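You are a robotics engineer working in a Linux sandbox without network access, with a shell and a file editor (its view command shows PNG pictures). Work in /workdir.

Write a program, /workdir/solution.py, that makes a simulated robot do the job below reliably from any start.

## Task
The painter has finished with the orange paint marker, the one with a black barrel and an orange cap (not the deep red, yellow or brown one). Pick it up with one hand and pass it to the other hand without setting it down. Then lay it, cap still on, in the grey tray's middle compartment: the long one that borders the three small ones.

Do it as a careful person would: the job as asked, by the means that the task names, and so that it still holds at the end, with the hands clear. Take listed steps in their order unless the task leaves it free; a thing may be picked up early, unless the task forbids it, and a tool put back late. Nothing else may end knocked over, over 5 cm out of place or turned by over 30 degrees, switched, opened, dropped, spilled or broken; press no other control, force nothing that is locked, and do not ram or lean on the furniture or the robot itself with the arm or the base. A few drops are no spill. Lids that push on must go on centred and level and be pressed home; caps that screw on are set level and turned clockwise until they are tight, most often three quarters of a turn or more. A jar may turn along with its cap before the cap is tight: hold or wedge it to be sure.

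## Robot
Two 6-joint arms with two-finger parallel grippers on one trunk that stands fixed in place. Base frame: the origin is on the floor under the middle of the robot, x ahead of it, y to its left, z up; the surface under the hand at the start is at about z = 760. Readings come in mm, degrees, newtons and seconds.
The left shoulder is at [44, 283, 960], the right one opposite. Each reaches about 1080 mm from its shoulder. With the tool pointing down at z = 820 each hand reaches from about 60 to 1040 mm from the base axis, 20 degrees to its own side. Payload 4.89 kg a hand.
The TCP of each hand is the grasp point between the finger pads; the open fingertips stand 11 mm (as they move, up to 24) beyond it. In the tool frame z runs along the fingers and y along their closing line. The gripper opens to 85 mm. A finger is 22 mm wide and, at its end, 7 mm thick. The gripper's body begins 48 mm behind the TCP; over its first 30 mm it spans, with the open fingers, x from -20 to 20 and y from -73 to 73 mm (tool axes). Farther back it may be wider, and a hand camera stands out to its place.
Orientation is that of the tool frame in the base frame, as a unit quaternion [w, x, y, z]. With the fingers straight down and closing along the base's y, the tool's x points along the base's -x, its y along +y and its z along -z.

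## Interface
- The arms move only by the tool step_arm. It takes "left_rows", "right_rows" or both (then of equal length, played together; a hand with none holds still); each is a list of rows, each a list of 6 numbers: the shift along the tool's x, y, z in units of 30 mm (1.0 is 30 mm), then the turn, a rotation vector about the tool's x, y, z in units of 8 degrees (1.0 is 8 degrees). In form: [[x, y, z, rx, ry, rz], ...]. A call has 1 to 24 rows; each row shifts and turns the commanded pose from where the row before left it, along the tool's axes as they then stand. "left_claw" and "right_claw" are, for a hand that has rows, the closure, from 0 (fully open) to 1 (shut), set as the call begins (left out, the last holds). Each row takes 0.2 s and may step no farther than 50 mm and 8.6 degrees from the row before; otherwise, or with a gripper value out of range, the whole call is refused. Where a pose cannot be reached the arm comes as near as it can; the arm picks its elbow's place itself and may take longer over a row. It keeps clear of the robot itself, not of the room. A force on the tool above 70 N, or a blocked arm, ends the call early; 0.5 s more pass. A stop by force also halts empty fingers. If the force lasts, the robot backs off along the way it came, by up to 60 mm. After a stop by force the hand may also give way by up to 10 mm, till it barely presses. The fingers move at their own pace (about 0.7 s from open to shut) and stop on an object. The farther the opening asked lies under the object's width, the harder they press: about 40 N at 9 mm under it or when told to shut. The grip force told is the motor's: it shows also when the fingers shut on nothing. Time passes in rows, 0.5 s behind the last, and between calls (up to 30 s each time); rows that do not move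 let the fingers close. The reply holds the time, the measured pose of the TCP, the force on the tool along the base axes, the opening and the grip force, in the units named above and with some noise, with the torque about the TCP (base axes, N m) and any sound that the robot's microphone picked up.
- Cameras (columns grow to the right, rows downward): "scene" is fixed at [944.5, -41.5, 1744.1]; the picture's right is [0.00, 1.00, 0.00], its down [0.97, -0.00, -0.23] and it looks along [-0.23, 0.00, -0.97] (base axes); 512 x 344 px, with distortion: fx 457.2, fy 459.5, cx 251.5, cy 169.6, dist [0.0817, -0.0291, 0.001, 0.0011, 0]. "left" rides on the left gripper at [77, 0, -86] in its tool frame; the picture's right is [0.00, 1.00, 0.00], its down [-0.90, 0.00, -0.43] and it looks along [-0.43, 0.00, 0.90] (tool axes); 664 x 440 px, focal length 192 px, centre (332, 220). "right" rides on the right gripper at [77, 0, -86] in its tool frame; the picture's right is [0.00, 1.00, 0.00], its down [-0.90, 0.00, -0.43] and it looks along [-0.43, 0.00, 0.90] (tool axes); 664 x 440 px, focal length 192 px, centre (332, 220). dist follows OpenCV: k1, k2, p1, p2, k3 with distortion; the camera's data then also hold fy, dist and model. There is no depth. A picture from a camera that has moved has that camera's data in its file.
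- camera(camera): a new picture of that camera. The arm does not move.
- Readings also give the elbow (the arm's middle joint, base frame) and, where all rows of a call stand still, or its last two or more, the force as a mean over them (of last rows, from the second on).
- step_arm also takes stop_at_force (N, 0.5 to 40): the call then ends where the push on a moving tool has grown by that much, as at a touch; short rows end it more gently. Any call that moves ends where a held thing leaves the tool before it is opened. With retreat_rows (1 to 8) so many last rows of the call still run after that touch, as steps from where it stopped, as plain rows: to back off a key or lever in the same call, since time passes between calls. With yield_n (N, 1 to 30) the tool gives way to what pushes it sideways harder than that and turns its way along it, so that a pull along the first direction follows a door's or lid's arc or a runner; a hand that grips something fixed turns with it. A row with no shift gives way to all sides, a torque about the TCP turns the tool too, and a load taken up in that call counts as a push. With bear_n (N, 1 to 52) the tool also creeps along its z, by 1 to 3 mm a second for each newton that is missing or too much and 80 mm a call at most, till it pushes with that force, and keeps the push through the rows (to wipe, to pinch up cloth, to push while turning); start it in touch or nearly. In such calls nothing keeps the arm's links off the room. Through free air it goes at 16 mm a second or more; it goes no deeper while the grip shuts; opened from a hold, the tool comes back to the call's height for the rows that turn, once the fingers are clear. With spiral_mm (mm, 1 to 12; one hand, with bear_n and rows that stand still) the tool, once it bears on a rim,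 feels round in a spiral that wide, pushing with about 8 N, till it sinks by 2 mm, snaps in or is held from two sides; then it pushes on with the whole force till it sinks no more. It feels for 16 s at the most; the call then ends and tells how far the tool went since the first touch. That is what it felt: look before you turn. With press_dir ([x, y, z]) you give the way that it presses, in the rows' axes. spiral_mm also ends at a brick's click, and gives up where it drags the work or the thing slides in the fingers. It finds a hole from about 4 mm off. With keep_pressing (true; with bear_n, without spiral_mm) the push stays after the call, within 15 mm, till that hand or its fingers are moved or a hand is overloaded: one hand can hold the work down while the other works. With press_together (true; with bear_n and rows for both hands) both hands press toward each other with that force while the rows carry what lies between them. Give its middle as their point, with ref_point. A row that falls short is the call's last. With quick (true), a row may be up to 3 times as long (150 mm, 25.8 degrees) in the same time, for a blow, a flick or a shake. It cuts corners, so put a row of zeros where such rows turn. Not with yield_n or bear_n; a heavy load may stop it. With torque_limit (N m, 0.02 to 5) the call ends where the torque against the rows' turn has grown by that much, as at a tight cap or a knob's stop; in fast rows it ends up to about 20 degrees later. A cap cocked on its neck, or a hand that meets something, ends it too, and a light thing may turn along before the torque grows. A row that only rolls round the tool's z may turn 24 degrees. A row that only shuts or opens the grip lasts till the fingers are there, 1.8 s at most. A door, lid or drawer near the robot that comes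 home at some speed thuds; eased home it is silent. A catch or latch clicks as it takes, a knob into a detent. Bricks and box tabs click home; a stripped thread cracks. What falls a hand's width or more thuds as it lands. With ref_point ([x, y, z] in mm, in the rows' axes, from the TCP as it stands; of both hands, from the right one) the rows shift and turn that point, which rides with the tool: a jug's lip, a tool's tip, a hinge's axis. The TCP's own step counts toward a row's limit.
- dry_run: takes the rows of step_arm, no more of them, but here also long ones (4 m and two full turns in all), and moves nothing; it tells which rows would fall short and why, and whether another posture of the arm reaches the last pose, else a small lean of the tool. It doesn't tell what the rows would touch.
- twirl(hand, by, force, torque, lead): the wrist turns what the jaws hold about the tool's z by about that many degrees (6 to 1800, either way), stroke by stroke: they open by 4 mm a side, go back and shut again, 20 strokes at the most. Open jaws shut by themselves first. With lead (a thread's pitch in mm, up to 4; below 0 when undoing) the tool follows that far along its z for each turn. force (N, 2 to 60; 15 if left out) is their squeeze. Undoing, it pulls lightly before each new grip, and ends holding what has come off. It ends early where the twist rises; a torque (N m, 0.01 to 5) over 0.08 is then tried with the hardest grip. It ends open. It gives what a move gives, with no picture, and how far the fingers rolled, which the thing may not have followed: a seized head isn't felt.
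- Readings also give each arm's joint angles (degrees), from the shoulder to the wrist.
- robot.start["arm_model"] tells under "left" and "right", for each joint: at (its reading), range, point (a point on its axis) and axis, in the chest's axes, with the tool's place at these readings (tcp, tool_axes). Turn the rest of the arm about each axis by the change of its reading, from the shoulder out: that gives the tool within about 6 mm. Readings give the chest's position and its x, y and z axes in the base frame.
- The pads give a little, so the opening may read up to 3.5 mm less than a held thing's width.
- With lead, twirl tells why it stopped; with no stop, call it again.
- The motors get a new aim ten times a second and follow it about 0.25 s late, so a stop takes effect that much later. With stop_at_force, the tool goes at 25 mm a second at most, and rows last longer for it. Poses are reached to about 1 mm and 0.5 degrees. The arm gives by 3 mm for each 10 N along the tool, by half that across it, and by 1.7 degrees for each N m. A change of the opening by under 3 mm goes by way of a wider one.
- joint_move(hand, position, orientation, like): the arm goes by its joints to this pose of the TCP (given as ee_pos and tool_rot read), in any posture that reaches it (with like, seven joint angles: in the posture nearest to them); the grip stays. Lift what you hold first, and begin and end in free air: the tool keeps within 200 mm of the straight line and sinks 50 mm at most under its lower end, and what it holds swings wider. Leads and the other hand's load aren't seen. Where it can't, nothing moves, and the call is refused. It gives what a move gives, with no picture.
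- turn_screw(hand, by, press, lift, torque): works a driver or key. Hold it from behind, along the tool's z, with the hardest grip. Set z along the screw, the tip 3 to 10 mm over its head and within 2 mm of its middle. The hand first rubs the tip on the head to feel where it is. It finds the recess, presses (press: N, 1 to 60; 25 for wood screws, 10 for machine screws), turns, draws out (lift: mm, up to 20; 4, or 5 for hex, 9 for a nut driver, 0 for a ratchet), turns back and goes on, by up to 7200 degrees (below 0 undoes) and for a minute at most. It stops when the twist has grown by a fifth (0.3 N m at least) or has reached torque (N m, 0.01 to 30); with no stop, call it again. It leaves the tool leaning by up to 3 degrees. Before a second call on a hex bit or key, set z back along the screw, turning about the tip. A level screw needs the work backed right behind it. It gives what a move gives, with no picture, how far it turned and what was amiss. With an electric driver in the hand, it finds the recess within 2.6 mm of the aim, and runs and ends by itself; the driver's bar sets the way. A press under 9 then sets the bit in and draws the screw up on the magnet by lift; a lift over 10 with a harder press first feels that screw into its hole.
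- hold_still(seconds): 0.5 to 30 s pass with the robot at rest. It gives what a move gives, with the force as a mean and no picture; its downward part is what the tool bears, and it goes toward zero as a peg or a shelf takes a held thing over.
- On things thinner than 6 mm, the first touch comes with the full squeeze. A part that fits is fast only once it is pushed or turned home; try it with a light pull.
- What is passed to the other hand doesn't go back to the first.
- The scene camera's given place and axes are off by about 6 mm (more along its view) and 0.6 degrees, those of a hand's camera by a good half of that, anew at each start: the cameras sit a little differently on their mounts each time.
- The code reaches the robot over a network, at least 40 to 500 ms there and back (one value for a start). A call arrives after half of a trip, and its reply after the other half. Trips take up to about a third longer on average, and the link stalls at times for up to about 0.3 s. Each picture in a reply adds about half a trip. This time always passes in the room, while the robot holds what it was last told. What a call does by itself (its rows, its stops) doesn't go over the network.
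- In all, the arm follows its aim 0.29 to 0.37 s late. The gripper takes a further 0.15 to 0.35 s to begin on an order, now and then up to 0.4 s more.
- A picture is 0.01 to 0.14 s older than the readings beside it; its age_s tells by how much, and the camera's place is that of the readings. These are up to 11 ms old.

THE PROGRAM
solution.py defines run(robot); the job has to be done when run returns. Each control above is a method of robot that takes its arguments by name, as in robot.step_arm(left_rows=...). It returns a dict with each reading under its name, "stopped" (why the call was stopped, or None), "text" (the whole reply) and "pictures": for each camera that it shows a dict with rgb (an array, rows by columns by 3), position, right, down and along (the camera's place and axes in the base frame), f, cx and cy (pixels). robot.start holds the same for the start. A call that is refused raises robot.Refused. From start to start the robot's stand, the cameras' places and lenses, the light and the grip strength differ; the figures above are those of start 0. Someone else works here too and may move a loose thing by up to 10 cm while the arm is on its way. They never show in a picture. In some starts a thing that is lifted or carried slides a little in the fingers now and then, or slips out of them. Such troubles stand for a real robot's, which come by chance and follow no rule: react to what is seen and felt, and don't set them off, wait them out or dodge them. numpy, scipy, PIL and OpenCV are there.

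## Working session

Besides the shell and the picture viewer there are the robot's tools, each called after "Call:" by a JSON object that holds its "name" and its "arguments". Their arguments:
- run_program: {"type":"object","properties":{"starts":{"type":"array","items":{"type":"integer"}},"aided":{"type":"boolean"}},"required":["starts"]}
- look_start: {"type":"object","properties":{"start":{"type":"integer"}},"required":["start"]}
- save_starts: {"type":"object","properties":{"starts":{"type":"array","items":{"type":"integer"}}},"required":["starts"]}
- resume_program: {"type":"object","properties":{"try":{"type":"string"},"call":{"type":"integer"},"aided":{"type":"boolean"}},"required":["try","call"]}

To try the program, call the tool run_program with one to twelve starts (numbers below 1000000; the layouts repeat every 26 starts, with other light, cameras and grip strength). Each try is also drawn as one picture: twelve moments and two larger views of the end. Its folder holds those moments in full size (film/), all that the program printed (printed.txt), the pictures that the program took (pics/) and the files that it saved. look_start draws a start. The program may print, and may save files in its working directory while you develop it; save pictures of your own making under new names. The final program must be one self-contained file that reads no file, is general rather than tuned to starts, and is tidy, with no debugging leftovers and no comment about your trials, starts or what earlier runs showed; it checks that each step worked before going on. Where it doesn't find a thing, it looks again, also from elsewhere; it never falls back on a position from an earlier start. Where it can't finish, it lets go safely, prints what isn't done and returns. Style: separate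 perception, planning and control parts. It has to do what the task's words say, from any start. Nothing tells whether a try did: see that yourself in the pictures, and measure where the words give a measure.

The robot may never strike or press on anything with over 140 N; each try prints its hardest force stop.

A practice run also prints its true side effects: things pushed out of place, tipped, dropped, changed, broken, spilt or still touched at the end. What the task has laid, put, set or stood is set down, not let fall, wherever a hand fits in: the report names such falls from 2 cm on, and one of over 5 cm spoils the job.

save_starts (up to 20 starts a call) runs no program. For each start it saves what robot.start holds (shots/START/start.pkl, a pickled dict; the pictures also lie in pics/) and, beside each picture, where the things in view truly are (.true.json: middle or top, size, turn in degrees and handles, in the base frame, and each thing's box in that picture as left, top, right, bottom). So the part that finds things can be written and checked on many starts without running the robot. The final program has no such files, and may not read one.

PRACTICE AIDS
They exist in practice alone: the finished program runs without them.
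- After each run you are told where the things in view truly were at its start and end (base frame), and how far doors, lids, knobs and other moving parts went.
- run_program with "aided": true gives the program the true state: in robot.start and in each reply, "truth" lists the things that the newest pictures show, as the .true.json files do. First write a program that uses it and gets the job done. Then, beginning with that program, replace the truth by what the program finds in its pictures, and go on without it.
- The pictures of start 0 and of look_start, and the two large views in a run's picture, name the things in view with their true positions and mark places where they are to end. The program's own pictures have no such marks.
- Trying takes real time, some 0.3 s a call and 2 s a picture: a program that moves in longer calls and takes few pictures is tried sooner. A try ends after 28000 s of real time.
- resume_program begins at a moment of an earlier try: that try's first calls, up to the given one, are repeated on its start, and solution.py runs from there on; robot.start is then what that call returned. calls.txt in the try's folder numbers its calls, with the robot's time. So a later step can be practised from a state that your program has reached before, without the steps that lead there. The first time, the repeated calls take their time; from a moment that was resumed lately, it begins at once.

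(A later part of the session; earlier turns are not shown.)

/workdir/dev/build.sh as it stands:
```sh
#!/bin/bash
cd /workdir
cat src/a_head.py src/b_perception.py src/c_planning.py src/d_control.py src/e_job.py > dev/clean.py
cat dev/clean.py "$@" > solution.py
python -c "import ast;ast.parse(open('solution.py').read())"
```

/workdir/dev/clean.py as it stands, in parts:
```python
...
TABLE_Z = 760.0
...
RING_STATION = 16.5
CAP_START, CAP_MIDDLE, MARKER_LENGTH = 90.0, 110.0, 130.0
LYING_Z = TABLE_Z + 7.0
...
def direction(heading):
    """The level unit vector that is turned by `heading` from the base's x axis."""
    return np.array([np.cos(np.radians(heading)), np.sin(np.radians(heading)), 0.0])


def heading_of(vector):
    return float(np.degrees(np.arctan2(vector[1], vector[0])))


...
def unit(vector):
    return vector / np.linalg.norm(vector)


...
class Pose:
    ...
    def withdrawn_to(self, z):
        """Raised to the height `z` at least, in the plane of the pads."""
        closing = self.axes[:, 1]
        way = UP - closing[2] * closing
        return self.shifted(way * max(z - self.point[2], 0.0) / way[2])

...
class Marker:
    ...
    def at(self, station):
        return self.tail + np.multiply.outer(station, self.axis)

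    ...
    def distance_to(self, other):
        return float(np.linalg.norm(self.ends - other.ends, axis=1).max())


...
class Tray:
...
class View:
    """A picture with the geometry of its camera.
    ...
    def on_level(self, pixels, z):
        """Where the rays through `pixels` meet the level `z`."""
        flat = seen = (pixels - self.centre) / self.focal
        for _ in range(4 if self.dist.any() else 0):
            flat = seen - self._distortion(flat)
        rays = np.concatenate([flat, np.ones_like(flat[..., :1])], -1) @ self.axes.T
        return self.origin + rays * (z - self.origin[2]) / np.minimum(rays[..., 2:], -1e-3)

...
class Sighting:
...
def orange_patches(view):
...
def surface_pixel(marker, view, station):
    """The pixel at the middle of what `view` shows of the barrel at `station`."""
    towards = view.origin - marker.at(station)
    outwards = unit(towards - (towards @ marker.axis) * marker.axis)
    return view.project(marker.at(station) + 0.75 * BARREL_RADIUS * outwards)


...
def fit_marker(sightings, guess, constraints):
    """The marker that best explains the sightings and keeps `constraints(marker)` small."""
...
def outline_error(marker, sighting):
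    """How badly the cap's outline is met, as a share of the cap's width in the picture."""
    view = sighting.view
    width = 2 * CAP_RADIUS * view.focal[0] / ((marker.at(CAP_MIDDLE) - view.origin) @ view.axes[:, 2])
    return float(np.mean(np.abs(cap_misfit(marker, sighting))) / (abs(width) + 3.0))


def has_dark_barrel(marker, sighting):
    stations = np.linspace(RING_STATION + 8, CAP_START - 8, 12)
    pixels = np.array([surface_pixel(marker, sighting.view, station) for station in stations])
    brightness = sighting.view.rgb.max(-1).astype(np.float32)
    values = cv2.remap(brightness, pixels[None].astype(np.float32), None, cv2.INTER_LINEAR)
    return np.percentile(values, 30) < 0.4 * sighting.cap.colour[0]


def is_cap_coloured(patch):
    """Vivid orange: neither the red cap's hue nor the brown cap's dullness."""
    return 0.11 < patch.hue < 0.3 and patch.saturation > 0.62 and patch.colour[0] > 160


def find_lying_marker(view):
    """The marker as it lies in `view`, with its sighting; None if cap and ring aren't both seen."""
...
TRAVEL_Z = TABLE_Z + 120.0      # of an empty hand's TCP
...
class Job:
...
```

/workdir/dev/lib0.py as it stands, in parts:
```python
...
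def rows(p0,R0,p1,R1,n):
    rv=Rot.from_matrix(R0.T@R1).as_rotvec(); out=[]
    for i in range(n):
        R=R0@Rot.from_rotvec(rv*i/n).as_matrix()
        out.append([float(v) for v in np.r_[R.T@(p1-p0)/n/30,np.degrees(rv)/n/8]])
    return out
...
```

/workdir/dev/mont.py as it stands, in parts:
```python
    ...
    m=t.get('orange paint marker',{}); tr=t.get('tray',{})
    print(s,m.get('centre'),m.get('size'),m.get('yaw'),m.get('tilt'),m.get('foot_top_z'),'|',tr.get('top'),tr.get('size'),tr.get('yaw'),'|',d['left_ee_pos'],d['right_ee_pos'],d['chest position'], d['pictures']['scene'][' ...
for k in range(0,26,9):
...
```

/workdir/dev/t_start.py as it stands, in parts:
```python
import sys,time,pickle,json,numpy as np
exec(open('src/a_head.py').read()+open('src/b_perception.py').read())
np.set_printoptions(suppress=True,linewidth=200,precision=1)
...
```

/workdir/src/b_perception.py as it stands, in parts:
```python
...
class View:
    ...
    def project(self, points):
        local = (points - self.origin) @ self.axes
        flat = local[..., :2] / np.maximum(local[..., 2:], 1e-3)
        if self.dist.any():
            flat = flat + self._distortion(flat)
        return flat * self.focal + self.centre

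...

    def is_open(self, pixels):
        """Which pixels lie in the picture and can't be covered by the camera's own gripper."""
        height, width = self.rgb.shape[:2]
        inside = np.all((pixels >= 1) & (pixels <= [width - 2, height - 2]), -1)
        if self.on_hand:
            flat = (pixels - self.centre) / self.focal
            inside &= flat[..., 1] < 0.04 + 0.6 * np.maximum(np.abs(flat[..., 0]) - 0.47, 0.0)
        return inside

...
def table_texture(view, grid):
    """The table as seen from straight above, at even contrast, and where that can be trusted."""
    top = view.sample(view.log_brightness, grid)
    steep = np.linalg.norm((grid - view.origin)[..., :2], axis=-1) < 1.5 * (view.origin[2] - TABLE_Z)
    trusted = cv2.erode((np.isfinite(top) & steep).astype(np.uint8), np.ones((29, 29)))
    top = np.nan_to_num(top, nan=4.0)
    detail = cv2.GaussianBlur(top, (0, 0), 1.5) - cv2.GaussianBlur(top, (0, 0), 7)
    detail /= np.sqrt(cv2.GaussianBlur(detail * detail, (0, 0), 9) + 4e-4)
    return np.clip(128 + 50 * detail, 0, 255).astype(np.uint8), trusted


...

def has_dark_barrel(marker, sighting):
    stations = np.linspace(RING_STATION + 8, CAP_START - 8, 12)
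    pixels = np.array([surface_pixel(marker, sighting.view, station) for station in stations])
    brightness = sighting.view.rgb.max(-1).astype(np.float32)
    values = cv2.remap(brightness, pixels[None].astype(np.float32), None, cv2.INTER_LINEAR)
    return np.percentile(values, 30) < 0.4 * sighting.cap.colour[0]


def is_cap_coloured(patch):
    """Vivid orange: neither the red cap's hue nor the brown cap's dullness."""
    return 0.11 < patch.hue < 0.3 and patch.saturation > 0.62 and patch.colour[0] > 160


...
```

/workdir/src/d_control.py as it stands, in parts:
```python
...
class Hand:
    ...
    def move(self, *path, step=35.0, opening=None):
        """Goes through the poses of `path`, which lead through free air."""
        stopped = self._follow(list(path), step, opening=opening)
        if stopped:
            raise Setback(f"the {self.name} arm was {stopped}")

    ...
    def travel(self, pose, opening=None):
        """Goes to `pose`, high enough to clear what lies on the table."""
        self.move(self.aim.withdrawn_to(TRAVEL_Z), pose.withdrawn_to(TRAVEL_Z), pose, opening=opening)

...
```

```bash
cd /workdir && ls runs | tail -30 && ls runs/014_start101 && cat runs/014_start101/log.txt | cut -c1-220
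```

```text
010_start8
010_start9
011_start1
011_start2
011_start3
012_start1
013_start1
013_start11
013_start12
013_start13
013_start14
013_start15
013_start16
013_start17
013_start18
013_start19
013_start2
013_start20
014_start101
014_start102
014_start103
014_start104
014_start105
014_start106
014_start107
014_start108
014_start109
014_start110
014_start111
014_start112
calls.txt
film
film.png
log.txt
p01.pkl
p02.pkl
p03.pkl
p04.pkl
p05.pkl
p06.pkl
p07.pkl
p08.pkl
p09.pkl
p10.pkl
p11.pkl
p12.pkl
p13.pkl
p14.pkl
p15.pkl
p16.pkl
p17.pkl
p18.pkl
pics
printed.txt
solution.py
> calibrate left
  #1 step_arm left n8 t2.3 [619.7, 230.0, 899.5] w 85.2 85.2 F [0.4, 0.3, -0.4] j7 -40  
  #2 cam left p1
  #3 step_arm left n9 t5.0 [659.7, 230.7, 900.7] w 85.2 85.2 F [-0.1, 0.1, 0.1] j7 6  
  #4 cam left p2
  #5 step_arm left n9 t7.7 [619.8, 230.0, 900.4] w 85.2 85.2 F [-0.6, 0.7, -0.1] j7 51  
  #6 cam left p3
< calibrate  [-1.78, 1.22, 7.4, 0.02, -0.12, 0.13]
> calibrate right
  #7 step_arm right n8 t10.4 [620.5, -229.9, 900.3] w 85.2 85.2 F [0.0, -0.1, -0.1] j7 51  
  #8 cam right p4
  #9 step_arm right n9 t13.1 [660.2, -230.0, 900.0] w 85.2 85.2 F [0.2, 0.3, -0.1] j7 6  
  #10 cam right p5
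  #11 step_arm right n9 t15.8 [620.1, -230.1, 899.8] w 85.2 85.2 F [0.2, -0.5, -0.3] j7 -39  
  #12 cam right p6
< calibrate  [1.4, 0.46, 4.93, -0.12, -0.21, -0.38]
> search_tray
  #13 step_arm left n8 t18.6 [499.2, 330.3, 928.6] w 85.2 85.2 F [-0.4, 0.2, 0.1] j7 -6  
  #14 step_arm right n8 t21.0 [500.0, -330.0, 929.8] w 85.2 85.2 F [0.1, 0.0, 0.1] j7 -6  
  #15 cam scene p7
    refine_tray 0.68 [ 972.4 -165.4  793.5] 0.5
< search_tray 
> search_marker
  #16 cam scene p8
< search_marker 
  #17 step_arm right n12 t25.7 [872.3, -166.6, 910.0] w 85.2 85.2 F [-0.2, 0.0, 0.0] j7 8  
  #18 cam right p9
> update_tray 
    refine_tray 0.73 [ 958.4 -163.7  793.5] -0.5
< update_tray True [ 958.4 -163.7  793.5] -0.5
  #19 step_arm right n12 t29.5 [500.8, -330.1, 928.6] w 85.2 85.2 F [-0.5, -0.9, 0.4] j7 -6  
> home_in left 
  #20 dry every row is in reach
  #21 step_arm left n14 t33.2 [884.6, 58.2, 883.3] w 85.2 85.2 F [-0.3, -0.1, -0.9] j7 74  
  #22 cam left p10
  #23 step_arm left n3 t35.4 [875.0, 65.4, 831.6] w 28.0 85.2 F [0.3, 1.0, -0.9] j7 73  
  #24 cam left p11
< home_in  tail [866.3  52.6 767.7] h58 sl1
> grasp left G(s15.0 +1 l0.0 d6.0)
  #25 step_arm left n2 t36.9 [874.8, 65.4, 811.2] w 28.0 85.2 F [-0.6, -0.2, 0.8] j7 72  
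  #26 step_arm left n7 t39.2 [874.8, 65.7, 783.8] w 28.0 85.2 F [0.4, 0.0, 0.3] j7 72 stopped in row 7 (left hand): the force on the tool changed by as much as was asked; the commanded pose now lies on the row's line 
  #27 step_arm left n1 t40.1 [874.7, 65.6, 784.8] w 28.0 85.2 F [-0.2, -0.4, 0.7] j7 72  
  #28 cam left p12
  #29 step_arm left n1 t41.6 [874.8, 65.6, 784.8] w 15.8 85.2 F [-0.8, -0.5, 0.6] j7 72  
  #30 step_arm left n1 t43.2 [874.8, 65.6, 784.8] w 11.9 85.2 F [-0.3, -0.8, -0.2] j7 72  
  #31 step_arm left n1 t44.6 [874.8, 65.6, 784.8] w 11.9 85.2 F [-0.1, -0.4, 0.5] j7 72  
  #32 step_arm left n1 t45.9 [874.8, 65.6, 784.8] w 11.9 85.2 F [-0.6, -0.1, 0.0] j7 72  
  #33 step_arm left n4 t47.5 [873.6, 65.0, 831.5] w 11.9 85.2 F [-0.2, 0.2, -0.3] j7 73  
< grasp  G(s15.7 +1 l0.1 d7.1)
  #34 step_arm left n24 t53.0 [631.1, 123.4, 827.7] w 11.9 85.2 F [-0.3, -0.2, -0.3] j7 -74  
  #35 step_arm left n2 t54.1 [611.0, 128.5, 827.2] w 11.9 85.2 F [-0.1, -0.2, -0.9] j7 -82  
> take_hold left right
  #36 step_arm right n18 t58.5 [512.5, 17.4, 901.9] w 11.9 34.3 F [0.6, 0.4, 0.2] j7 -69  
  #37 step_arm right n3 t59.8 [545.3, 37.9, 869.3] w 11.9 34.3 F [-0.2, 1.3, 0.4] j7 -69  
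  #38 cam right p13
> measure_grip left 
< measure_grip True G(s13.8 +1 l3.8 d6.3)
  #39 step_arm right n2 t61.1 [563.1, 52.5, 843.1] w 11.9 34.3 F [-0.5, -0.4, -1.0] j7 -65  
  #40 cam right p14
> measure_grip left 
< measure_grip True G(s13.6 +1 l4.4 d7.6)
  #41 step_arm right n1 t62.3 [568.2, 55.5, 839.5] w 11.9 34.3 F [-0.7, -0.2, -0.4] j7 -64  
  #42 step_arm right n6 t64.2 [587.1, 67.8, 822.2] w 11.9 34.3 F [0.4, -0.6, -0.2] j7 -64  
  #43 step_arm right n1 t65.5 [587.1, 67.8, 822.2] w 11.9 16.0 F [-0.5, 0.4, -0.1] j7 -64  
  #44 step_arm right n1 t67.3 [586.8, 67.8, 821.8] w 11.9 12.7 F [0.0, 0.4, -0.6] j7 -64  
  #45 step_arm right n1 t68.9 [586.8, 67.6, 821.9] w 11.9 12.3 F [-0.7, 1.2, 0.8] j7 -65  
  #46 step_arm right n1 t70.0 [586.7, 67.7, 821.8] w 11.9 12.3 F [-0.3, 0.8, -0.4] j7 -65  
< take_hold  G(s68.0 -1 l25.1 d9.2)
  #47 step_arm left n1 t71.5 [611.3, 128.3, 827.5] w 33.7 12.0 F [-0.1, 0.1, -0.7] j7 -82  
  #48 step_arm left n20 t76.3 [498.7, 329.3, 930.4] w 33.7 12.0 F [-0.1, 0.2, 0.1] j7 -6  
  #49 cam right p15
> measure_grip right 
< measure_grip True G(s65.9 -1 l28.4 d8.9)
  #50 step_arm right n21 t81.4 [929.2, -147.3, 827.9] w 33.7 12.0 F [-0.3, 0.0, 0.0] j7 9  
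  #51 cam right p16
> measure_grip right 
< measure_grip True G(s65.8 -1 l27.9 d6.2)
> update_tray 
    refine_tray 0.73 [ 957.9 -162.7  793.5] -0.5
< update_tray True [ 957.9 -162.7  793.5] -0.5
> lay right
  #52 step_arm right n1 t83.1 [928.2, -146.4, 826.1] w 33.7 12.0 F [-0.1, 0.3, 0.2] j7 10  
  #53 step_arm right n10 t85.7 [928.2, -145.7, 790.7] w 33.7 12.0 F [0.6, -0.5, 0.7] j7 10 stopped in row 10 (right hand): the force on the tool changed by as much as was asked; the commanded pose now lies on the row's l
  #54 hold_still right n0 t86.8 [928.2, -145.7, 790.8] w 33.7 12.0 F [0.6, 0.7, -0.2] j7 10  
  #55 step_arm right n1 t88.5 [928.2, -145.6, 790.7] w 33.7 18.0 F [0.1, 0.5, 0.2] j7 10  
  #56 step_arm right n4 t90.1 [927.7, -146.6, 830.8] w 33.7 18.0 F [-0.1, 0.4, -0.9] j7 10  
< lay 
> lies_in_place right
  #57 step_arm right n5 t92.0 [858.0, -163.0, 908.9] w 33.7 18.0 F [-0.3, -0.3, 0.4] j7 10  
  #58 cam right p17
> update_tray 
    refine_tray 0.72 [ 958.4 -165.2  793.5] -0.25
< update_tray True [ 958.4 -165.2  793.5] -0.25
< lies_in_place False marker None
> lies_in_place right
  #59 step_arm right n1 t93.6 [858.8, -166.0, 910.1] w 33.7 18.0 F [-0.8, -0.2, 0.8] j7 9  
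  #60 cam right p18
> update_tray 
    refine_tray 0.73 [ 958.9 -165.7  793.5] -0.75
< update_tray True [ 958.9 -165.7  793.5] -0.75
< lies_in_place True tail [1013.9 -146.8  763.5] h179 sl-0
  #61 step_arm right n12 t97.5 [500.1, -331.0, 929.0] w 33.7 18.0 F [-0.1, -0.4, -0.2] j7 -6  
```

View /workdir/runs/014_start101/film.png

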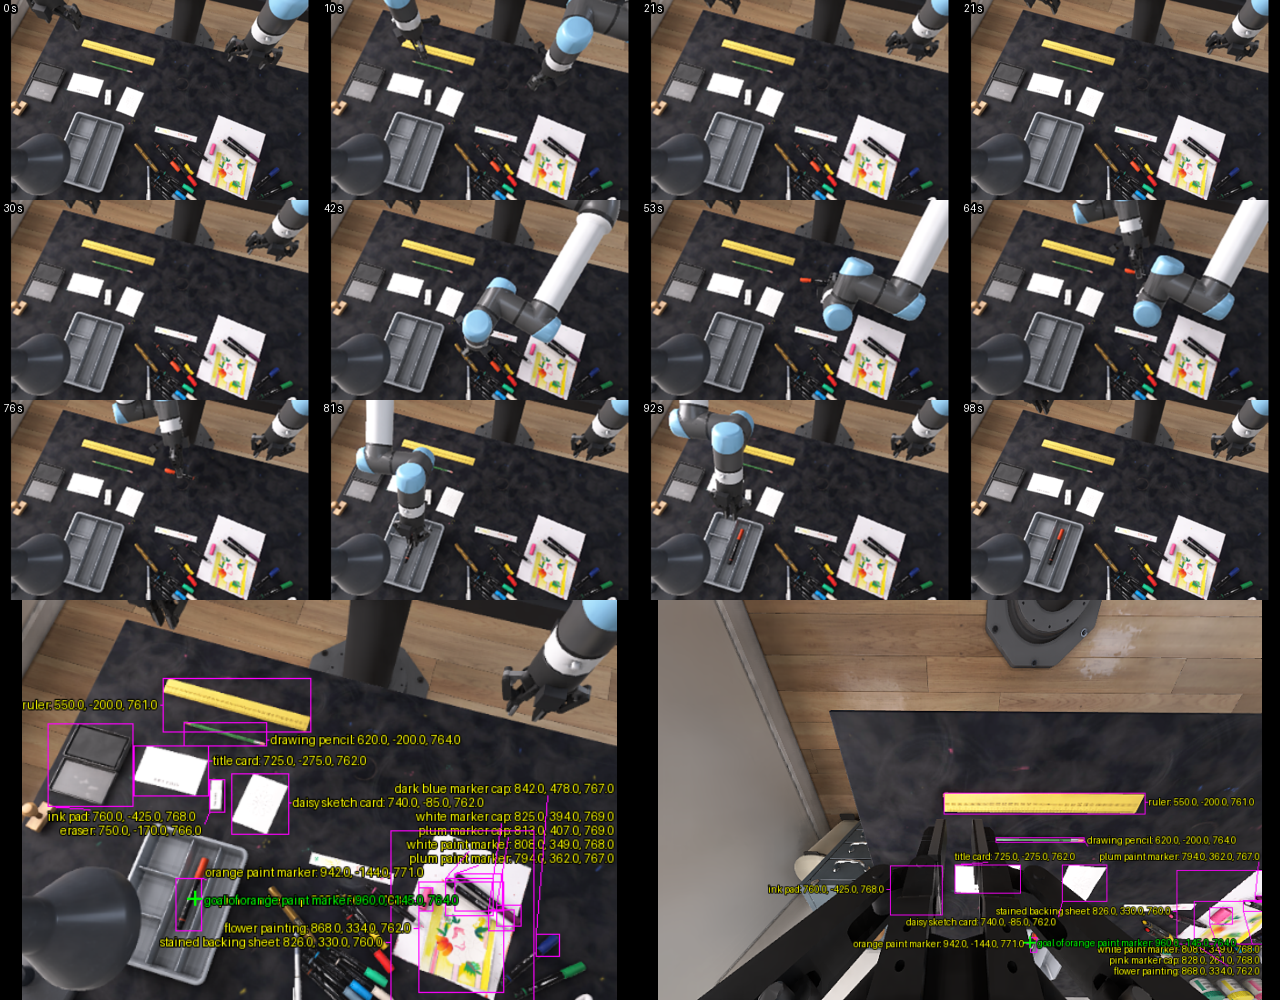

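```bash
cd /workdir && cat dev/zoom.py; python - <<'E'
import pickle,sys,numpy as np
sys.path.insert(0,'dev')
from clean import *
np.set_printoptions(suppress=True,precision=2,linewidth=200)
for n in (17,18):
    d=pickle.load(open('runs/014_start101/p%02d.pkl'%n,'rb'))
    v=View(d['pic'],True,d['mount'])
    for p in orange_patches(v):
        print(n,p.centre,p.area,p.colour,'%.2f %.2f'%(p.hue,p.saturation),p.fringe)
    print(find_lying_marker(v) is not None)
E
python dev/zoom.py 2 3 232 40 432 240 runs/014_start101/p17.pkl runs/014_start101/p18.pkl
```

```text
import sys,pickle,cv2,numpy as np
# zoom.py cols scale x0 y0 x1 y1 files
cols,sc=int(sys.argv[1]),float(sys.argv[2]); x0,y0,x1,y1=map(int,sys.argv[3:7]); ims=[]
for f in sys.argv[7:]:
    im=pickle.load(open(f,'rb'))['pic']['rgb'][:,:,::-1]
    im=np.pad(im,((0,440-im.shape[0]),(0,664-im.shape[1]),(0,0)))[y0:y1,x0:x1]
    im=cv2.resize(np.ascontiguousarray(im),None,fx=sc,fy=sc,interpolation=cv2.INTER_CUBIC)
    cv2.putText(im,f.split('_')[-1][:-4],(5,18),0,0.6,(0,255,0),2); ims.append(im)
while len(ims)%cols: ims.append(ims[0]*0)
cv2.imwrite('dev/a.png',np.vstack([np.hstack(ims[i:i+cols]) for i in range(0,len(ims),cols)]))
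17 [347.96 169.77] 345 [216.    72.31  36.05] 0.20 0.83 False
17 [603.89 169.85] 17 [101.5   56.47  52.62] 0.08 0.48 True
17 [591.48 172.48] 13 [93.   51.19 46.77] 0.10 0.50 True
17 [608.59 195.02] 35 [110.    50.67  44.82] 0.09 0.59 True
17 [604.98 205.9 ] 23 [173.    83.39  70.15] 0.13 0.59 True
17 [621.26 204.85] 5 [146.    93.94  87.69] 0.11 0.40 True
17 [343.41 220.01] 25 [110.5   61.22  51.64] 0.16 0.53 False
17 [489.41 219.44] 15 [64.   36.94 28.26] 0.24 0.56 False
17 [531.68 237.14] 106 [102.    55.94  39.46] 0.26 0.61 False
17 [659.32 280.7 ] 5 [170.5  104.5   88.18] 0.20 0.48 True
False
18 [349.27 169.18] 342 [200.    65.76  32.08] 0.20 0.84 False
18 [600.19 169.78] 19 [85.   47.73 43.75] 0.10 0.49 True
18 [588.17 171.86] 17 [76.   38.18 35.  ] 0.08 0.54 True
18 [593.9 174. ] 3 [45.5  21.74 19.44] 0.09 0.57 True
18 [611.29 193.45] 12 [104.    51.97  45.69] 0.11 0.56 True
18 [597.58 196.04] 15 [115.    51.97  44.24] 0.11 0.62 True
18 [599.95 204.8 ] 22 [149.5   76.89  66.6 ] 0.12 0.55 True
18 [615.41 203.98] 12 [171.    93.33  84.58] 0.10 0.51 True
18 [344.03 219.63] 25 [115.    58.33  46.67] 0.17 0.59 False
18 [488.01 219.04] 17 [55.   31.29 23.82] 0.24 0.57 False
18 [529.05 236.32] 101 [90.   51.97 37.92] 0.27 0.58 False
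18 [654.2 277.9] 8 [157.5   86.44  77.78] 0.11 0.51 True
True
```

```bash
cd /workdir && cat > dev/t_one.py <<'E'
import pickle,sys,numpy as np
sys.path.insert(0,'dev')
from clean import *
np.set_printoptions(suppress=True,precision=2,linewidth=200)
for f in sys.argv[1:]:
    d=pickle.load(open(f,'rb'))
    view=View(d['pic'],d['mount'] is not None,d['mount'] if d['mount'] is not None else np.zeros(6))
    patches=orange_patches(view)
    for cap in (patch for patch in patches if patch.area >= 25 and is_cap_coloured(patch)):
        cap_point = view.on_level(cap.centre, LYING_Z)
        for ring in (patch for patch in patches if patch.area < 0.5 * cap.area and not patch.fringe):
            span = cap_point - view.on_level(ring.centre, LYING_Z)
            if not 0.7 < np.linalg.norm(span) / (CAP_MIDDLE - RING_STATION) < 1.6:
                continue
            sighting = Sighting(view, cap, ring)
            guess = Marker(cap_point - CAP_MIDDLE * unit(span), unit(span))
            marker = fit_marker([sighting], guess, lies_on_table)
            error = outline_error(marker, sighting)
            ring_miss = np.linalg.norm(ring.centre - surface_pixel(marker, view, RING_STATION))
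            lift = marker.at(MARKER_LENGTH / 2)[2] - LYING_Z
            stations = np.linspace(RING_STATION + 8, CAP_START - 8, 12)
            pixels = np.array([surface_pixel(marker, sighting.view, station) for station in stations])
            brightness = sighting.view.rgb.max(-1).astype(np.float32)
            values = cv2.remap(brightness, pixels[None].astype(np.float32), None, cv2.INTER_LINEAR)
            print(f,cap.centre,ring.centre,'err %.3f ring %.2f lift %.1f'%(error,ring_miss,lift),has_dark_barrel(marker, sighting),values,cap.colour)
E
python dev/t_one.py runs/014_start101/p1[78].pkl
```

```text
runs/014_start101/p17.pkl [347.96 169.77] [343.41 220.01] err 0.054 ring 0.16 lift -3.7 False [[117.23  64.71 115.06  43.41 105.54 198.81 214.82 201.02 134.54 175.08 115.91  24.49]] [216.    72.31  36.05]
runs/014_start101/p18.pkl [349.27 169.18] [344.03 219.63] err 0.051 ring 0.16 lift -3.6 True [[ 56.81  59.69  99.75  49.71  55.08 190.98 186.43 198.19 142.44 106.37 136.3   26.92]] [200.    65.76  32.08]
```

View /workdir/dev/a.png

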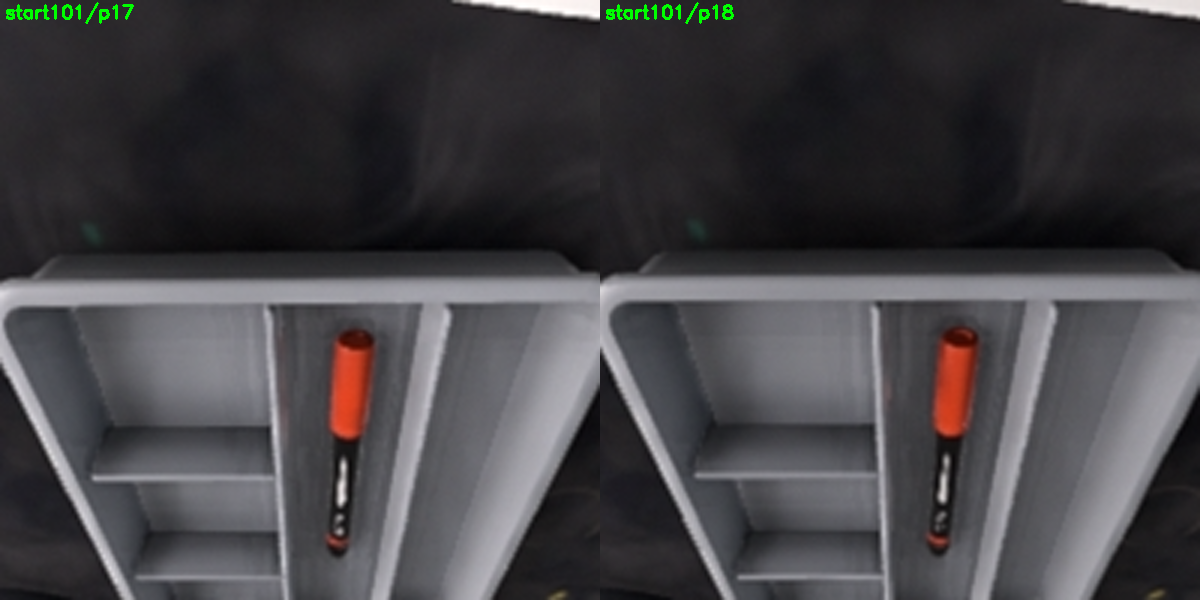

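```bash
cd /workdir && python - <<'E'
import re
p='src/b_perception.py'; s=open(p).read()
old=s[s.index('def has_dark_barrel'):s.index('def is_cap_coloured')]
new='''def has_dark_barrel(marker, sighting):
    """Whether the barrel is black along most of its length, at least beside its white lettering."""
    view = sighting.view
    side = unit(np.cross(marker.axis, view.origin - marker.tail))
    middle = marker.at(np.linspace(RING_STATION + 8, CAP_START - 8, 12))
    pixels = view.project(np.array([middle + offset * side for offset in (-4.0, -2.0, 0.0, 2.0, 4.0)]))
    brightness = view.rgb.max(-1).astype(np.float32)
    values = cv2.remap(brightness, pixels.astype(np.float32), None, cv2.INTER_LINEAR)
    return np.median(values.min(0)) < 0.4 * sighting.cap.colour[0]


'''
s=s.replace(old,new); open(p,'w').write(s)
E
dev/build.sh dev/log.py; cat dev/t_start.py; cat > dev/t_all.py <<'E'
# find_lying_marker on every saved picture with truth; colour statistics
import pickle,sys,glob,numpy as np
sys.path.insert(0,'dev')
from clean import *
from multiprocessing import Pool
np.set_printoptions(suppress=True,precision=2,linewidth=200)
def one(f):
    d=pickle.load(open(f,'rb')); T=d['truth']
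    n=int(f[-6:-4])
    view=View(d['pic'],d['mount'] is not None,d['mount'] if d['mount'] is not None else np.zeros(6))
    r=find_lying_marker(view)
    out=dict(f=f,n=n,cam=d['cam'],found=r is not None)
    if r is not None:
        m,s=r; out.update(col=s.cap.colour,hue=s.cap.hue,sat=s.cap.saturation,err=outline_error(m,s),area=s.cap.area,ring=s.ring.area,tail=m.tail)
        side = unit(np.cross(m.axis, view.origin - m.tail))
        middle = m.at(np.linspace(RING_STATION + 8, CAP_START - 8, 12))
        pixels = view.project(np.array([middle + offset * side for offset in (-4.0, -2.0, 0.0, 2.0, 4.0)]))
        values = cv2.remap(view.rgb.max(-1).astype(np.float32), pixels.astype(np.float32), None, cv2.INTER_LINEAR)
        out['dark']=np.median(values.min(0))/s.cap.colour[0]
        if 'orange paint marker' in T and 'orange marker cap' in T:
            b, c = np.array(T['orange paint marker']['centre']), np.array(T['orange marker cap']['centre']); a=unit(c-b)
            out['d']=m.distance_to(Marker(b-61.5*a,a))
    return out
if __name__=='__main__':
    fs=sorted(sum([glob.glob('runs/%s_start*/p*.pkl'%r) for r in sys.argv[1:]],[]))
    R=Pool(4).map(one,fs); pickle.dump(R,open('dev/all.pkl','wb'))
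    for n in sorted({r['n'] for r in R}):
        A=[r for r in R if r['n']==n]; F=[r for r in A if r['found']]
        if not F: print(n,0,len(A)); continue
        g=lambda k:np.array([r[k] for r in F if k in r] or [0])
        print(n,len(F),len(A),'R %d-%d'%(g('col')[:,0].min(),g('col')[:,0].max()),'hue %.2f-%.2f'%(g('hue').min(),g('hue').max()),'sat>%.2f'%g('sat').min(),'err<%.2f'%g('err').max(),'dark<%.2f'%g('dark').max(),'ring>%d'%g('ring').min(),'d<%.1f'%g('d').max())
E
nproc; time python dev/t_all.py 013 014
```

```text
import sys,time,pickle,json,numpy as np
exec(open('src/a_head.py').read()+open('src/b_perception.py').read())
np.set_printoptions(suppress=True,linewidth=200,precision=1)
for s in range(40):
    d=pickle.load(open(f'shots/{s}/start.pkl','rb'))
    t=[x for x in json.load(open(f'shots/{s}/pics/000_scene.true.json'))['things'] if x['name']=='tray'][0]['top']
    off=np.array([t[0]-960,t[1]+94,0]); o=[];t0=time.time()
    for c in ('scene','left','right'):
        v=View(d['pictures'][c],c!='scene')
        if sys.argv[1]=='m':
            f=find_lying_marker(v)
            o.append('%-38s'%('-' if f is None else '%s %.0f e%.2f'%(f[0].at(61.5)-off-[898,156,767],heading_of(f[0].axis)-57,outline_error(*f))))
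        else:
            tr,sc=find_tray(v,np.array([750,0,0]),420)
            o.append('%-38s'%('%.2f %s %.1f'%(sc,(tr.compartment-t)[:2],tr.heading)))
    print(s,*o,round(time.time()-t0,1))
2
1 14 24 R 199-244 hue 0.19-0.21 sat>0.75 err<0.09 dark<0.09 ring>20 d<5.7
2 24 24 R 179-236 hue 0.18-0.22 sat>0.74 err<0.09 dark<0.20 ring>4 d<9.3
3 17 24 R 191-248 hue 0.19-0.22 sat>0.77 err<0.16 dark<0.15 ring>38 d<13.3
4 0 24
5 23 24 R 186-246 hue 0.19-0.23 sat>0.67 err<0.12 dark<0.35 ring>12 d<28.1
6 0 24
7 24 24 R 227-251 hue 0.18-0.23 sat>0.72 err<0.06 dark<0.21 ring>14 d<15.3
8 24 24 R 226-252 hue 0.18-0.23 sat>0.72 err<0.06 dark<0.21 ring>14 d<15.3
9 24 24 R 204-253 hue 0.19-0.24 sat>0.76 err<0.10 dark<0.15 ring>35 d<3.3
10 24 24 R 200-254 hue 0.19-0.25 sat>0.67 err<0.05 dark<0.15 ring>34 d<3.9
11 24 24 R 209-254 hue 0.20-0.23 sat>0.70 err<0.06 dark<0.15 ring>43 d<3.0
12 13 24 R 209-254 hue 0.19-0.21 sat>0.75 err<0.18 dark<0.14 ring>53 d<5.2
13 4 24 R 183-232 hue 0.14-0.15 sat>0.77 err<0.10 dark<0.20 ring>9 d<399.5
14 16 24 R 164-221 hue 0.11-0.21 sat>0.67 err<0.16 dark<0.26 ring>3 d<450.8
15 13 24 R 164-211 hue 0.11-0.24 sat>0.66 err<0.18 dark<0.30 ring>5 d<461.8
16 1 24 R 219-219 hue 0.20-0.20 sat>0.84 err<0.06 dark<0.19 ring>5 d<0.0
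17 24 24 R 199-250 hue 0.18-0.21 sat>0.82 err<0.07 dark<0.17 ring>19 d<16.6
18 2 2 R 200-226 hue 0.20-0.20 sat>0.83 err<0.05 dark<0.17 ring>25 d<10.4
real	0m15.451s
user	0m29.100s
sys	0m0.978s
```

```bash
cd /workdir && python - <<'E'
import pickle,numpy as np
np.set_printoptions(suppress=True,precision=2,linewidth=200)
R=pickle.load(open('dev/all.pkl','rb'))
for r in R:
    if r['found'] and (r['hue']<0.17 or r.get('d',0)>14): print(r['f'][5:],r['col'],'%.2f %.2f e%.2f'%(r['hue'],r['sat'],r['err']),r['area'],r['ring'],r['tail'],'%.0f'%r.get('d',-1))
E
```

```text
013_start1/p14.pkl [171.    52.46  33.23] 0.14 0.81 e0.09 37 14 [803.42 131.54 766.22] 395
013_start1/p15.pkl [164.    56.01  39.85] 0.13 0.76 e0.11 31 8 [806.97 134.57 765.77] 399
013_start11/p13.pkl [193.    62.24  39.6 ] 0.15 0.79 e0.07 36 12 [796.29 129.2  766.68] 385
013_start11/p14.pkl [200.    79.71  48.73] 0.20 0.76 e0.07 37 13 [796.6  128.63 766.62] 384
013_start12/p05.pkl [205.    85.37  56.43] 0.19 0.72 e0.11 125 42 [797.6   85.01 762.2 ] 28
013_start12/p14.pkl [188.    68.17  46.5 ] 0.15 0.75 e0.10 26 9 [848.36 178.49 766.12] 403
013_start12/p15.pkl [169.5   72.53  47.19] 0.21 0.72 e0.13 34 11 [855.93 182.98 765.61] 412
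013_start13/p15.pkl [211.5  69.   43. ] 0.15 0.80 e0.10 33 9 [904.39 132.56 766.03] 442
013_start14/p13.pkl [232.    80.79  54.07] 0.15 0.77 e0.10 30 10 [845.74 129.98 766.52] 373
013_start14/p14.pkl [221.    88.27  65.57] 0.15 0.70 e0.07 41 18 [848.65 128.92 766.63] 373
013_start15/p05.pkl [210.    97.23  67.  ] 0.21 0.68 e0.12 107 39 [859.16 104.06 762.23] 15
013_start15/p17.pkl [215.5   71.49  34.85] 0.20 0.84 e0.04 355 27 [1016.62  -94.17  762.12] 17
013_start16/p14.pkl [190.    86.    63.52] 0.18 0.67 e0.07 31 13 [801.5  129.87 766.56] 387
013_start17/p14.pkl [191.    60.37  44.  ] 0.11 0.77 e0.08 30 11 [851.83 179.2  766.32] 401
013_start17/p15.pkl [185.5   79.9   47.13] 0.24 0.75 e0.10 29 14 [856.62 182.32 765.92] 407
013_start18/p07.pkl [237.    93.97  56.8 ] 0.21 0.76 e0.04 118 18 [865.93  39.89 766.93] 15
013_start18/p08.pkl [236.5   95.02  56.32] 0.21 0.76 e0.04 118 18 [865.99  39.85 766.93] 15
013_start18/p14.pkl [184.    60.51  36.19] 0.16 0.80 e0.16 41 17 [905.95 131.54 765.91] 427
013_start18/p15.pkl [192.5   62.93  36.98] 0.17 0.81 e0.18 44 18 [912.83 132.72 765.54] 429
013_start19/p13.pkl [183.5  53.   30.8] 0.15 0.83 e0.09 39 12 [847.73 124.14 766.72] 371
013_start2/p07.pkl [236.    91.17  54.41] 0.20 0.77 e0.03 162 22 [823.11 116.8  767.08] 15
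013_start2/p08.pkl [235.    91.68  54.89] 0.20 0.77 e0.03 162 22 [823.14 116.78 767.08] 15
013_start2/p13.pkl [184.    53.27  32.31] 0.14 0.82 e0.08 27 9 [846.69 180.35 766.56] 399
013_start20/p14.pkl [193.    84.68  62.15] 0.17 0.68 e0.10 32 7 [906.57 183.14 766.21] 451
013_start20/p15.pkl [209.    96.28  71.41] 0.18 0.66 e0.17 27 5 [915.74 188.13 765.31] 462
014_start103/p14.pkl [201.    81.98  61.95] 0.14 0.69 e0.12 27 6 [906.   182.4  766.14] -1
014_start105/p14.pkl [164.5   66.5   48.98] 0.15 0.70 e0.07 36 10 [797.96 127.65 766.55] -1
014_start107/p14.pkl [183.    53.62  36.  ] 0.12 0.80 e0.10 34 13 [904.03 129.25 766.28] -1
014_start107/p15.pkl [182.5   62.55  39.5 ] 0.16 0.78 e0.17 29 11 [913.8  134.03 765.4 ] -1
014_start108/p14.pkl [166.    39.81  19.44] 0.14 0.88 e0.10 27 12 [845.66 130.29 766.22] -1
014_start109/p15.pkl [195.   74.5  54. ] 0.15 0.72 e0.12 33 10 [902.41 181.23 765.84] -1
014_start110/p14.pkl [175.5   45.06  28.23] 0.11 0.84 e0.10 26 11 [803.19 131.73 766.23] -1
014_start110/p15.pkl [170.    53.08  31.96] 0.15 0.81 e0.12 27 11 [806.69 134.81 765.68] -1
014_start111/p14.pkl [179.    57.61  36.05] 0.15 0.80 e0.10 27 3 [851.91 181.32 766.12] -1
014_start111/p15.pkl [171.    65.37  47.89] 0.14 0.72 e0.13 27 6 [861.5  186.46 765.48] -1
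014_start112/p15.pkl [195.    49.47  31.22] 0.11 0.84 e0.14 29 10 [910.4  135.01 765.54] -1
```

```bash
cd /workdir && python - <<'E'
p='src/b_perception.py'; s=open(p).read()
s=s.replace('''    def is_open(self, pixels):''','''    def looks_down_on(self, points, spread):
        """Whether `points` lie no farther aside than `spread` times their depth below the camera."""
        offset = points - self.origin
        return np.linalg.norm(offset[..., :2], axis=-1) < -spread * offset[..., 2]

    def is_open(self, pixels):''')
s=s.replace('''    steep = np.linalg.norm((grid - view.origin)[..., :2], axis=-1) < 1.5 * (view.origin[2] - TABLE_Z)
    trusted = cv2.erode((np.isfinite(top) & steep).astype(np.uint8), np.ones((29, 29)))
''','''    trusted = np.isfinite(top) & view.looks_down_on(grid, 1.5)
    trusted = cv2.erode(trusted.astype(np.uint8), np.ones((29, 29)))
''')
s=s.replace('''        cap_point = view.on_level(cap.centre, LYING_Z)
''','''        cap_point = view.on_level(cap.centre, LYING_Z)
        if not view.looks_down_on(cap_point, 1.7):
            continue
''')
open(p,'w').write(s)
p='src/d_control.py'; s=open(p).read()
s=s.replace('''        """Goes to `pose`, high enough to clear what lies on the table."""
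        self.move(''','''        """Goes to `pose`, high enough to clear what lies on the table. The fingers move up there."""
        if opening is not None and self.aim.point[2] < TRAVEL_Z - 40.0:
            self.move(self.aim.withdrawn_to(TRAVEL_Z))
        self.move(''')
open(p,'w').write(s)
import pickle,numpy as np
T={s:[list(map(float,pickle.load(open(f'shots/{s}/start.pkl','rb'))[k])) for k in ('left_ee_pos','right_ee_pos')] for s in range(40)}
open('dev/starts.py','w').write('\n_STARTS = %r\n'%T)
E
cat > dev/inject.py <<'E'

# ---- dev fault injection (needs starts.py and a _MODES table before it, log.py after it)
import sys as _sys
class _Inj:
    def __init__(s, robot):
        s.r = robot; s.start = robot.start; s.Refused = robot.Refused; s.done = False
        me = np.array([robot.start['left_ee_pos'], robot.start['right_ee_pos']])
        s.no = min(_STARTS, key=lambda k: np.abs(np.array(_STARTS[k]) - me).sum())
        s.mode, s.par = _MODES[s.no]; print('start', s.no, 'mode', s.mode, s.par)
    def __getattr__(s, name):
        def call(**kw):
            f = _sys._getframe(); st = []
            while f: st.append(f.f_code.co_name); f = f.f_back
            if name == 'camera' and kw['camera'] == 'scene' and s.mode == 'blind':
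                r = s.r.camera(**kw); p = r['pictures']['scene']; p['rgb'] = np.full_like(p['rgb'], 30); return r
            if name == 'step_arm' and not s.done:
                h = 'left' if 'left_rows' in kw else 'right'; rows = kw[h + '_rows']; hit = None
                job = _JOB[0]; hd = [x for x in job.hands if x.grip is not None]
                if hd and s.mode == 'lift' and 'grasp' in st: hit = len(rows)
                if hd and s.mode == 'carry' and 'pick_and_pass' in st and 'grasp' not in st: hit = max(1, int(s.par * len(rows)))
                if hd and s.mode == 'offer' and 'feel_to' in st and 'take_hold' in st: hit = 0
                if hd and s.mode == 'carry2' and 'align_over_compartment' in st: hit = max(1, int(s.par * len(rows)))
                if hit is not None:
                    s.done = True; g = hd[0].name; z = [[0.0] * 6]
                    if hit: s.r.step_arm(**{**kw, h + '_rows': rows[:hit]})
                    s.r.step_arm(**{g + '_rows': z, g + '_claw': 0.75})
                    s.r.step_arm(**{g + '_rows': z * 3})
                    r = s.r.step_arm(**{g + '_rows': z, g + '_claw': 1.0})
                    if g == h: r['stopped'] = 'stopped: INJECTED drop'; return r
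            return getattr(s.r, name)(**kw)
        return call
_JOB = []; _INJ = []
_init0 = Job.__init__
def _i0(self, robot): _init0(self, robot); _JOB.append(self)
Job.__init__ = _i0
def _once(name, mode, before=None, after=None):
    f = getattr(Job, name)
    def w(self, *a):
        j = _INJ[0]; go = j.mode == mode and not j.done
        if go: j.done = True
        if go and before: before(self, j.par)
        r = f(self, *a)
        if go and after: after(self, j.par)
        return r
    setattr(Job, name, w)
def _shift_tray(job, p): job.tray = Tray(job.tray.centre + [p[0], p[1], 0], job.tray.heading + p[2])
def _shift_marker(job, p): job.marker = Marker(job.marker.tail + [p[0], p[1], 0], direction(heading_of(job.marker.axis) + p[2]))
_once('lay', 'tray_lay', _shift_tray)
_once('align_over_compartment', 'tray_align', _shift_tray)
_once('home_in', 'marker_home', _shift_marker)
_once('grasp', 'marker_grasp', _shift_marker)
E
cat > dev/inject2.py <<'E'

_run2 = run
def run(robot):
    _INJ.append(_Inj(robot)); _run2(_INJ[0])
E
cat > dev/modes.py <<'E'
_MODES = {21: ('lift', 0), 22: ('carry', 0.25), 23: ('offer', 0), 24: ('carry2', 0.55), 25: ('carry2', 0.85), 26: ('tray_lay', (0, 50, 0)),
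          27: ('tray_lay', (0, -50, 0)), 28: ('marker_home', (-60, 70, 30)), 29: ('tray_align', (-50, -80, 15)), 30: ('blind', 0), 31: ('marker_grasp', (-50, 30, 0)), 32: ('carry2', 0.95)}
E
dev/build.sh dev/starts.py dev/modes.py dev/inject.py dev/log.py dev/inject2.py; python dev/t_all.py 013 014 | cut -c1-110; cp dev/clean.py dev/clean_prev.py
```

```text
1 9 24 R 200-243 hue 0.19-0.21 sat>0.76 err<0.09 dark<0.08 ring>20 d<5.7
2 5 24 R 194-212 hue 0.18-0.21 sat>0.77 err<0.09 dark<0.07 ring>25 d<5.6
3 15 24 R 191-248 hue 0.19-0.22 sat>0.77 err<0.16 dark<0.15 ring>40 d<13.3
4 0 24
5 0 24
6 0 24
7 24 24 R 227-251 hue 0.18-0.23 sat>0.72 err<0.06 dark<0.21 ring>14 d<15.3
8 24 24 R 226-252 hue 0.18-0.23 sat>0.72 err<0.06 dark<0.21 ring>14 d<15.3
9 0 24
10 24 24 R 200-254 hue 0.19-0.25 sat>0.67 err<0.05 dark<0.15 ring>34 d<3.9
11 24 24 R 209-254 hue 0.20-0.23 sat>0.70 err<0.06 dark<0.15 ring>43 d<3.0
12 2 24 R 225-246 hue 0.20-0.21 sat>0.79 err<0.18 dark<0.10 ring>56 d<5.2
13 0 24
14 0 24
15 0 24
16 1 24 R 219-219 hue 0.20-0.20 sat>0.84 err<0.06 dark<0.19 ring>5 d<0.0
17 24 24 R 199-250 hue 0.18-0.21 sat>0.82 err<0.07 dark<0.17 ring>19 d<16.6
18 2 2 R 200-226 hue 0.20-0.20 sat>0.83 err<0.05 dark<0.17 ring>25 d<10.4
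```

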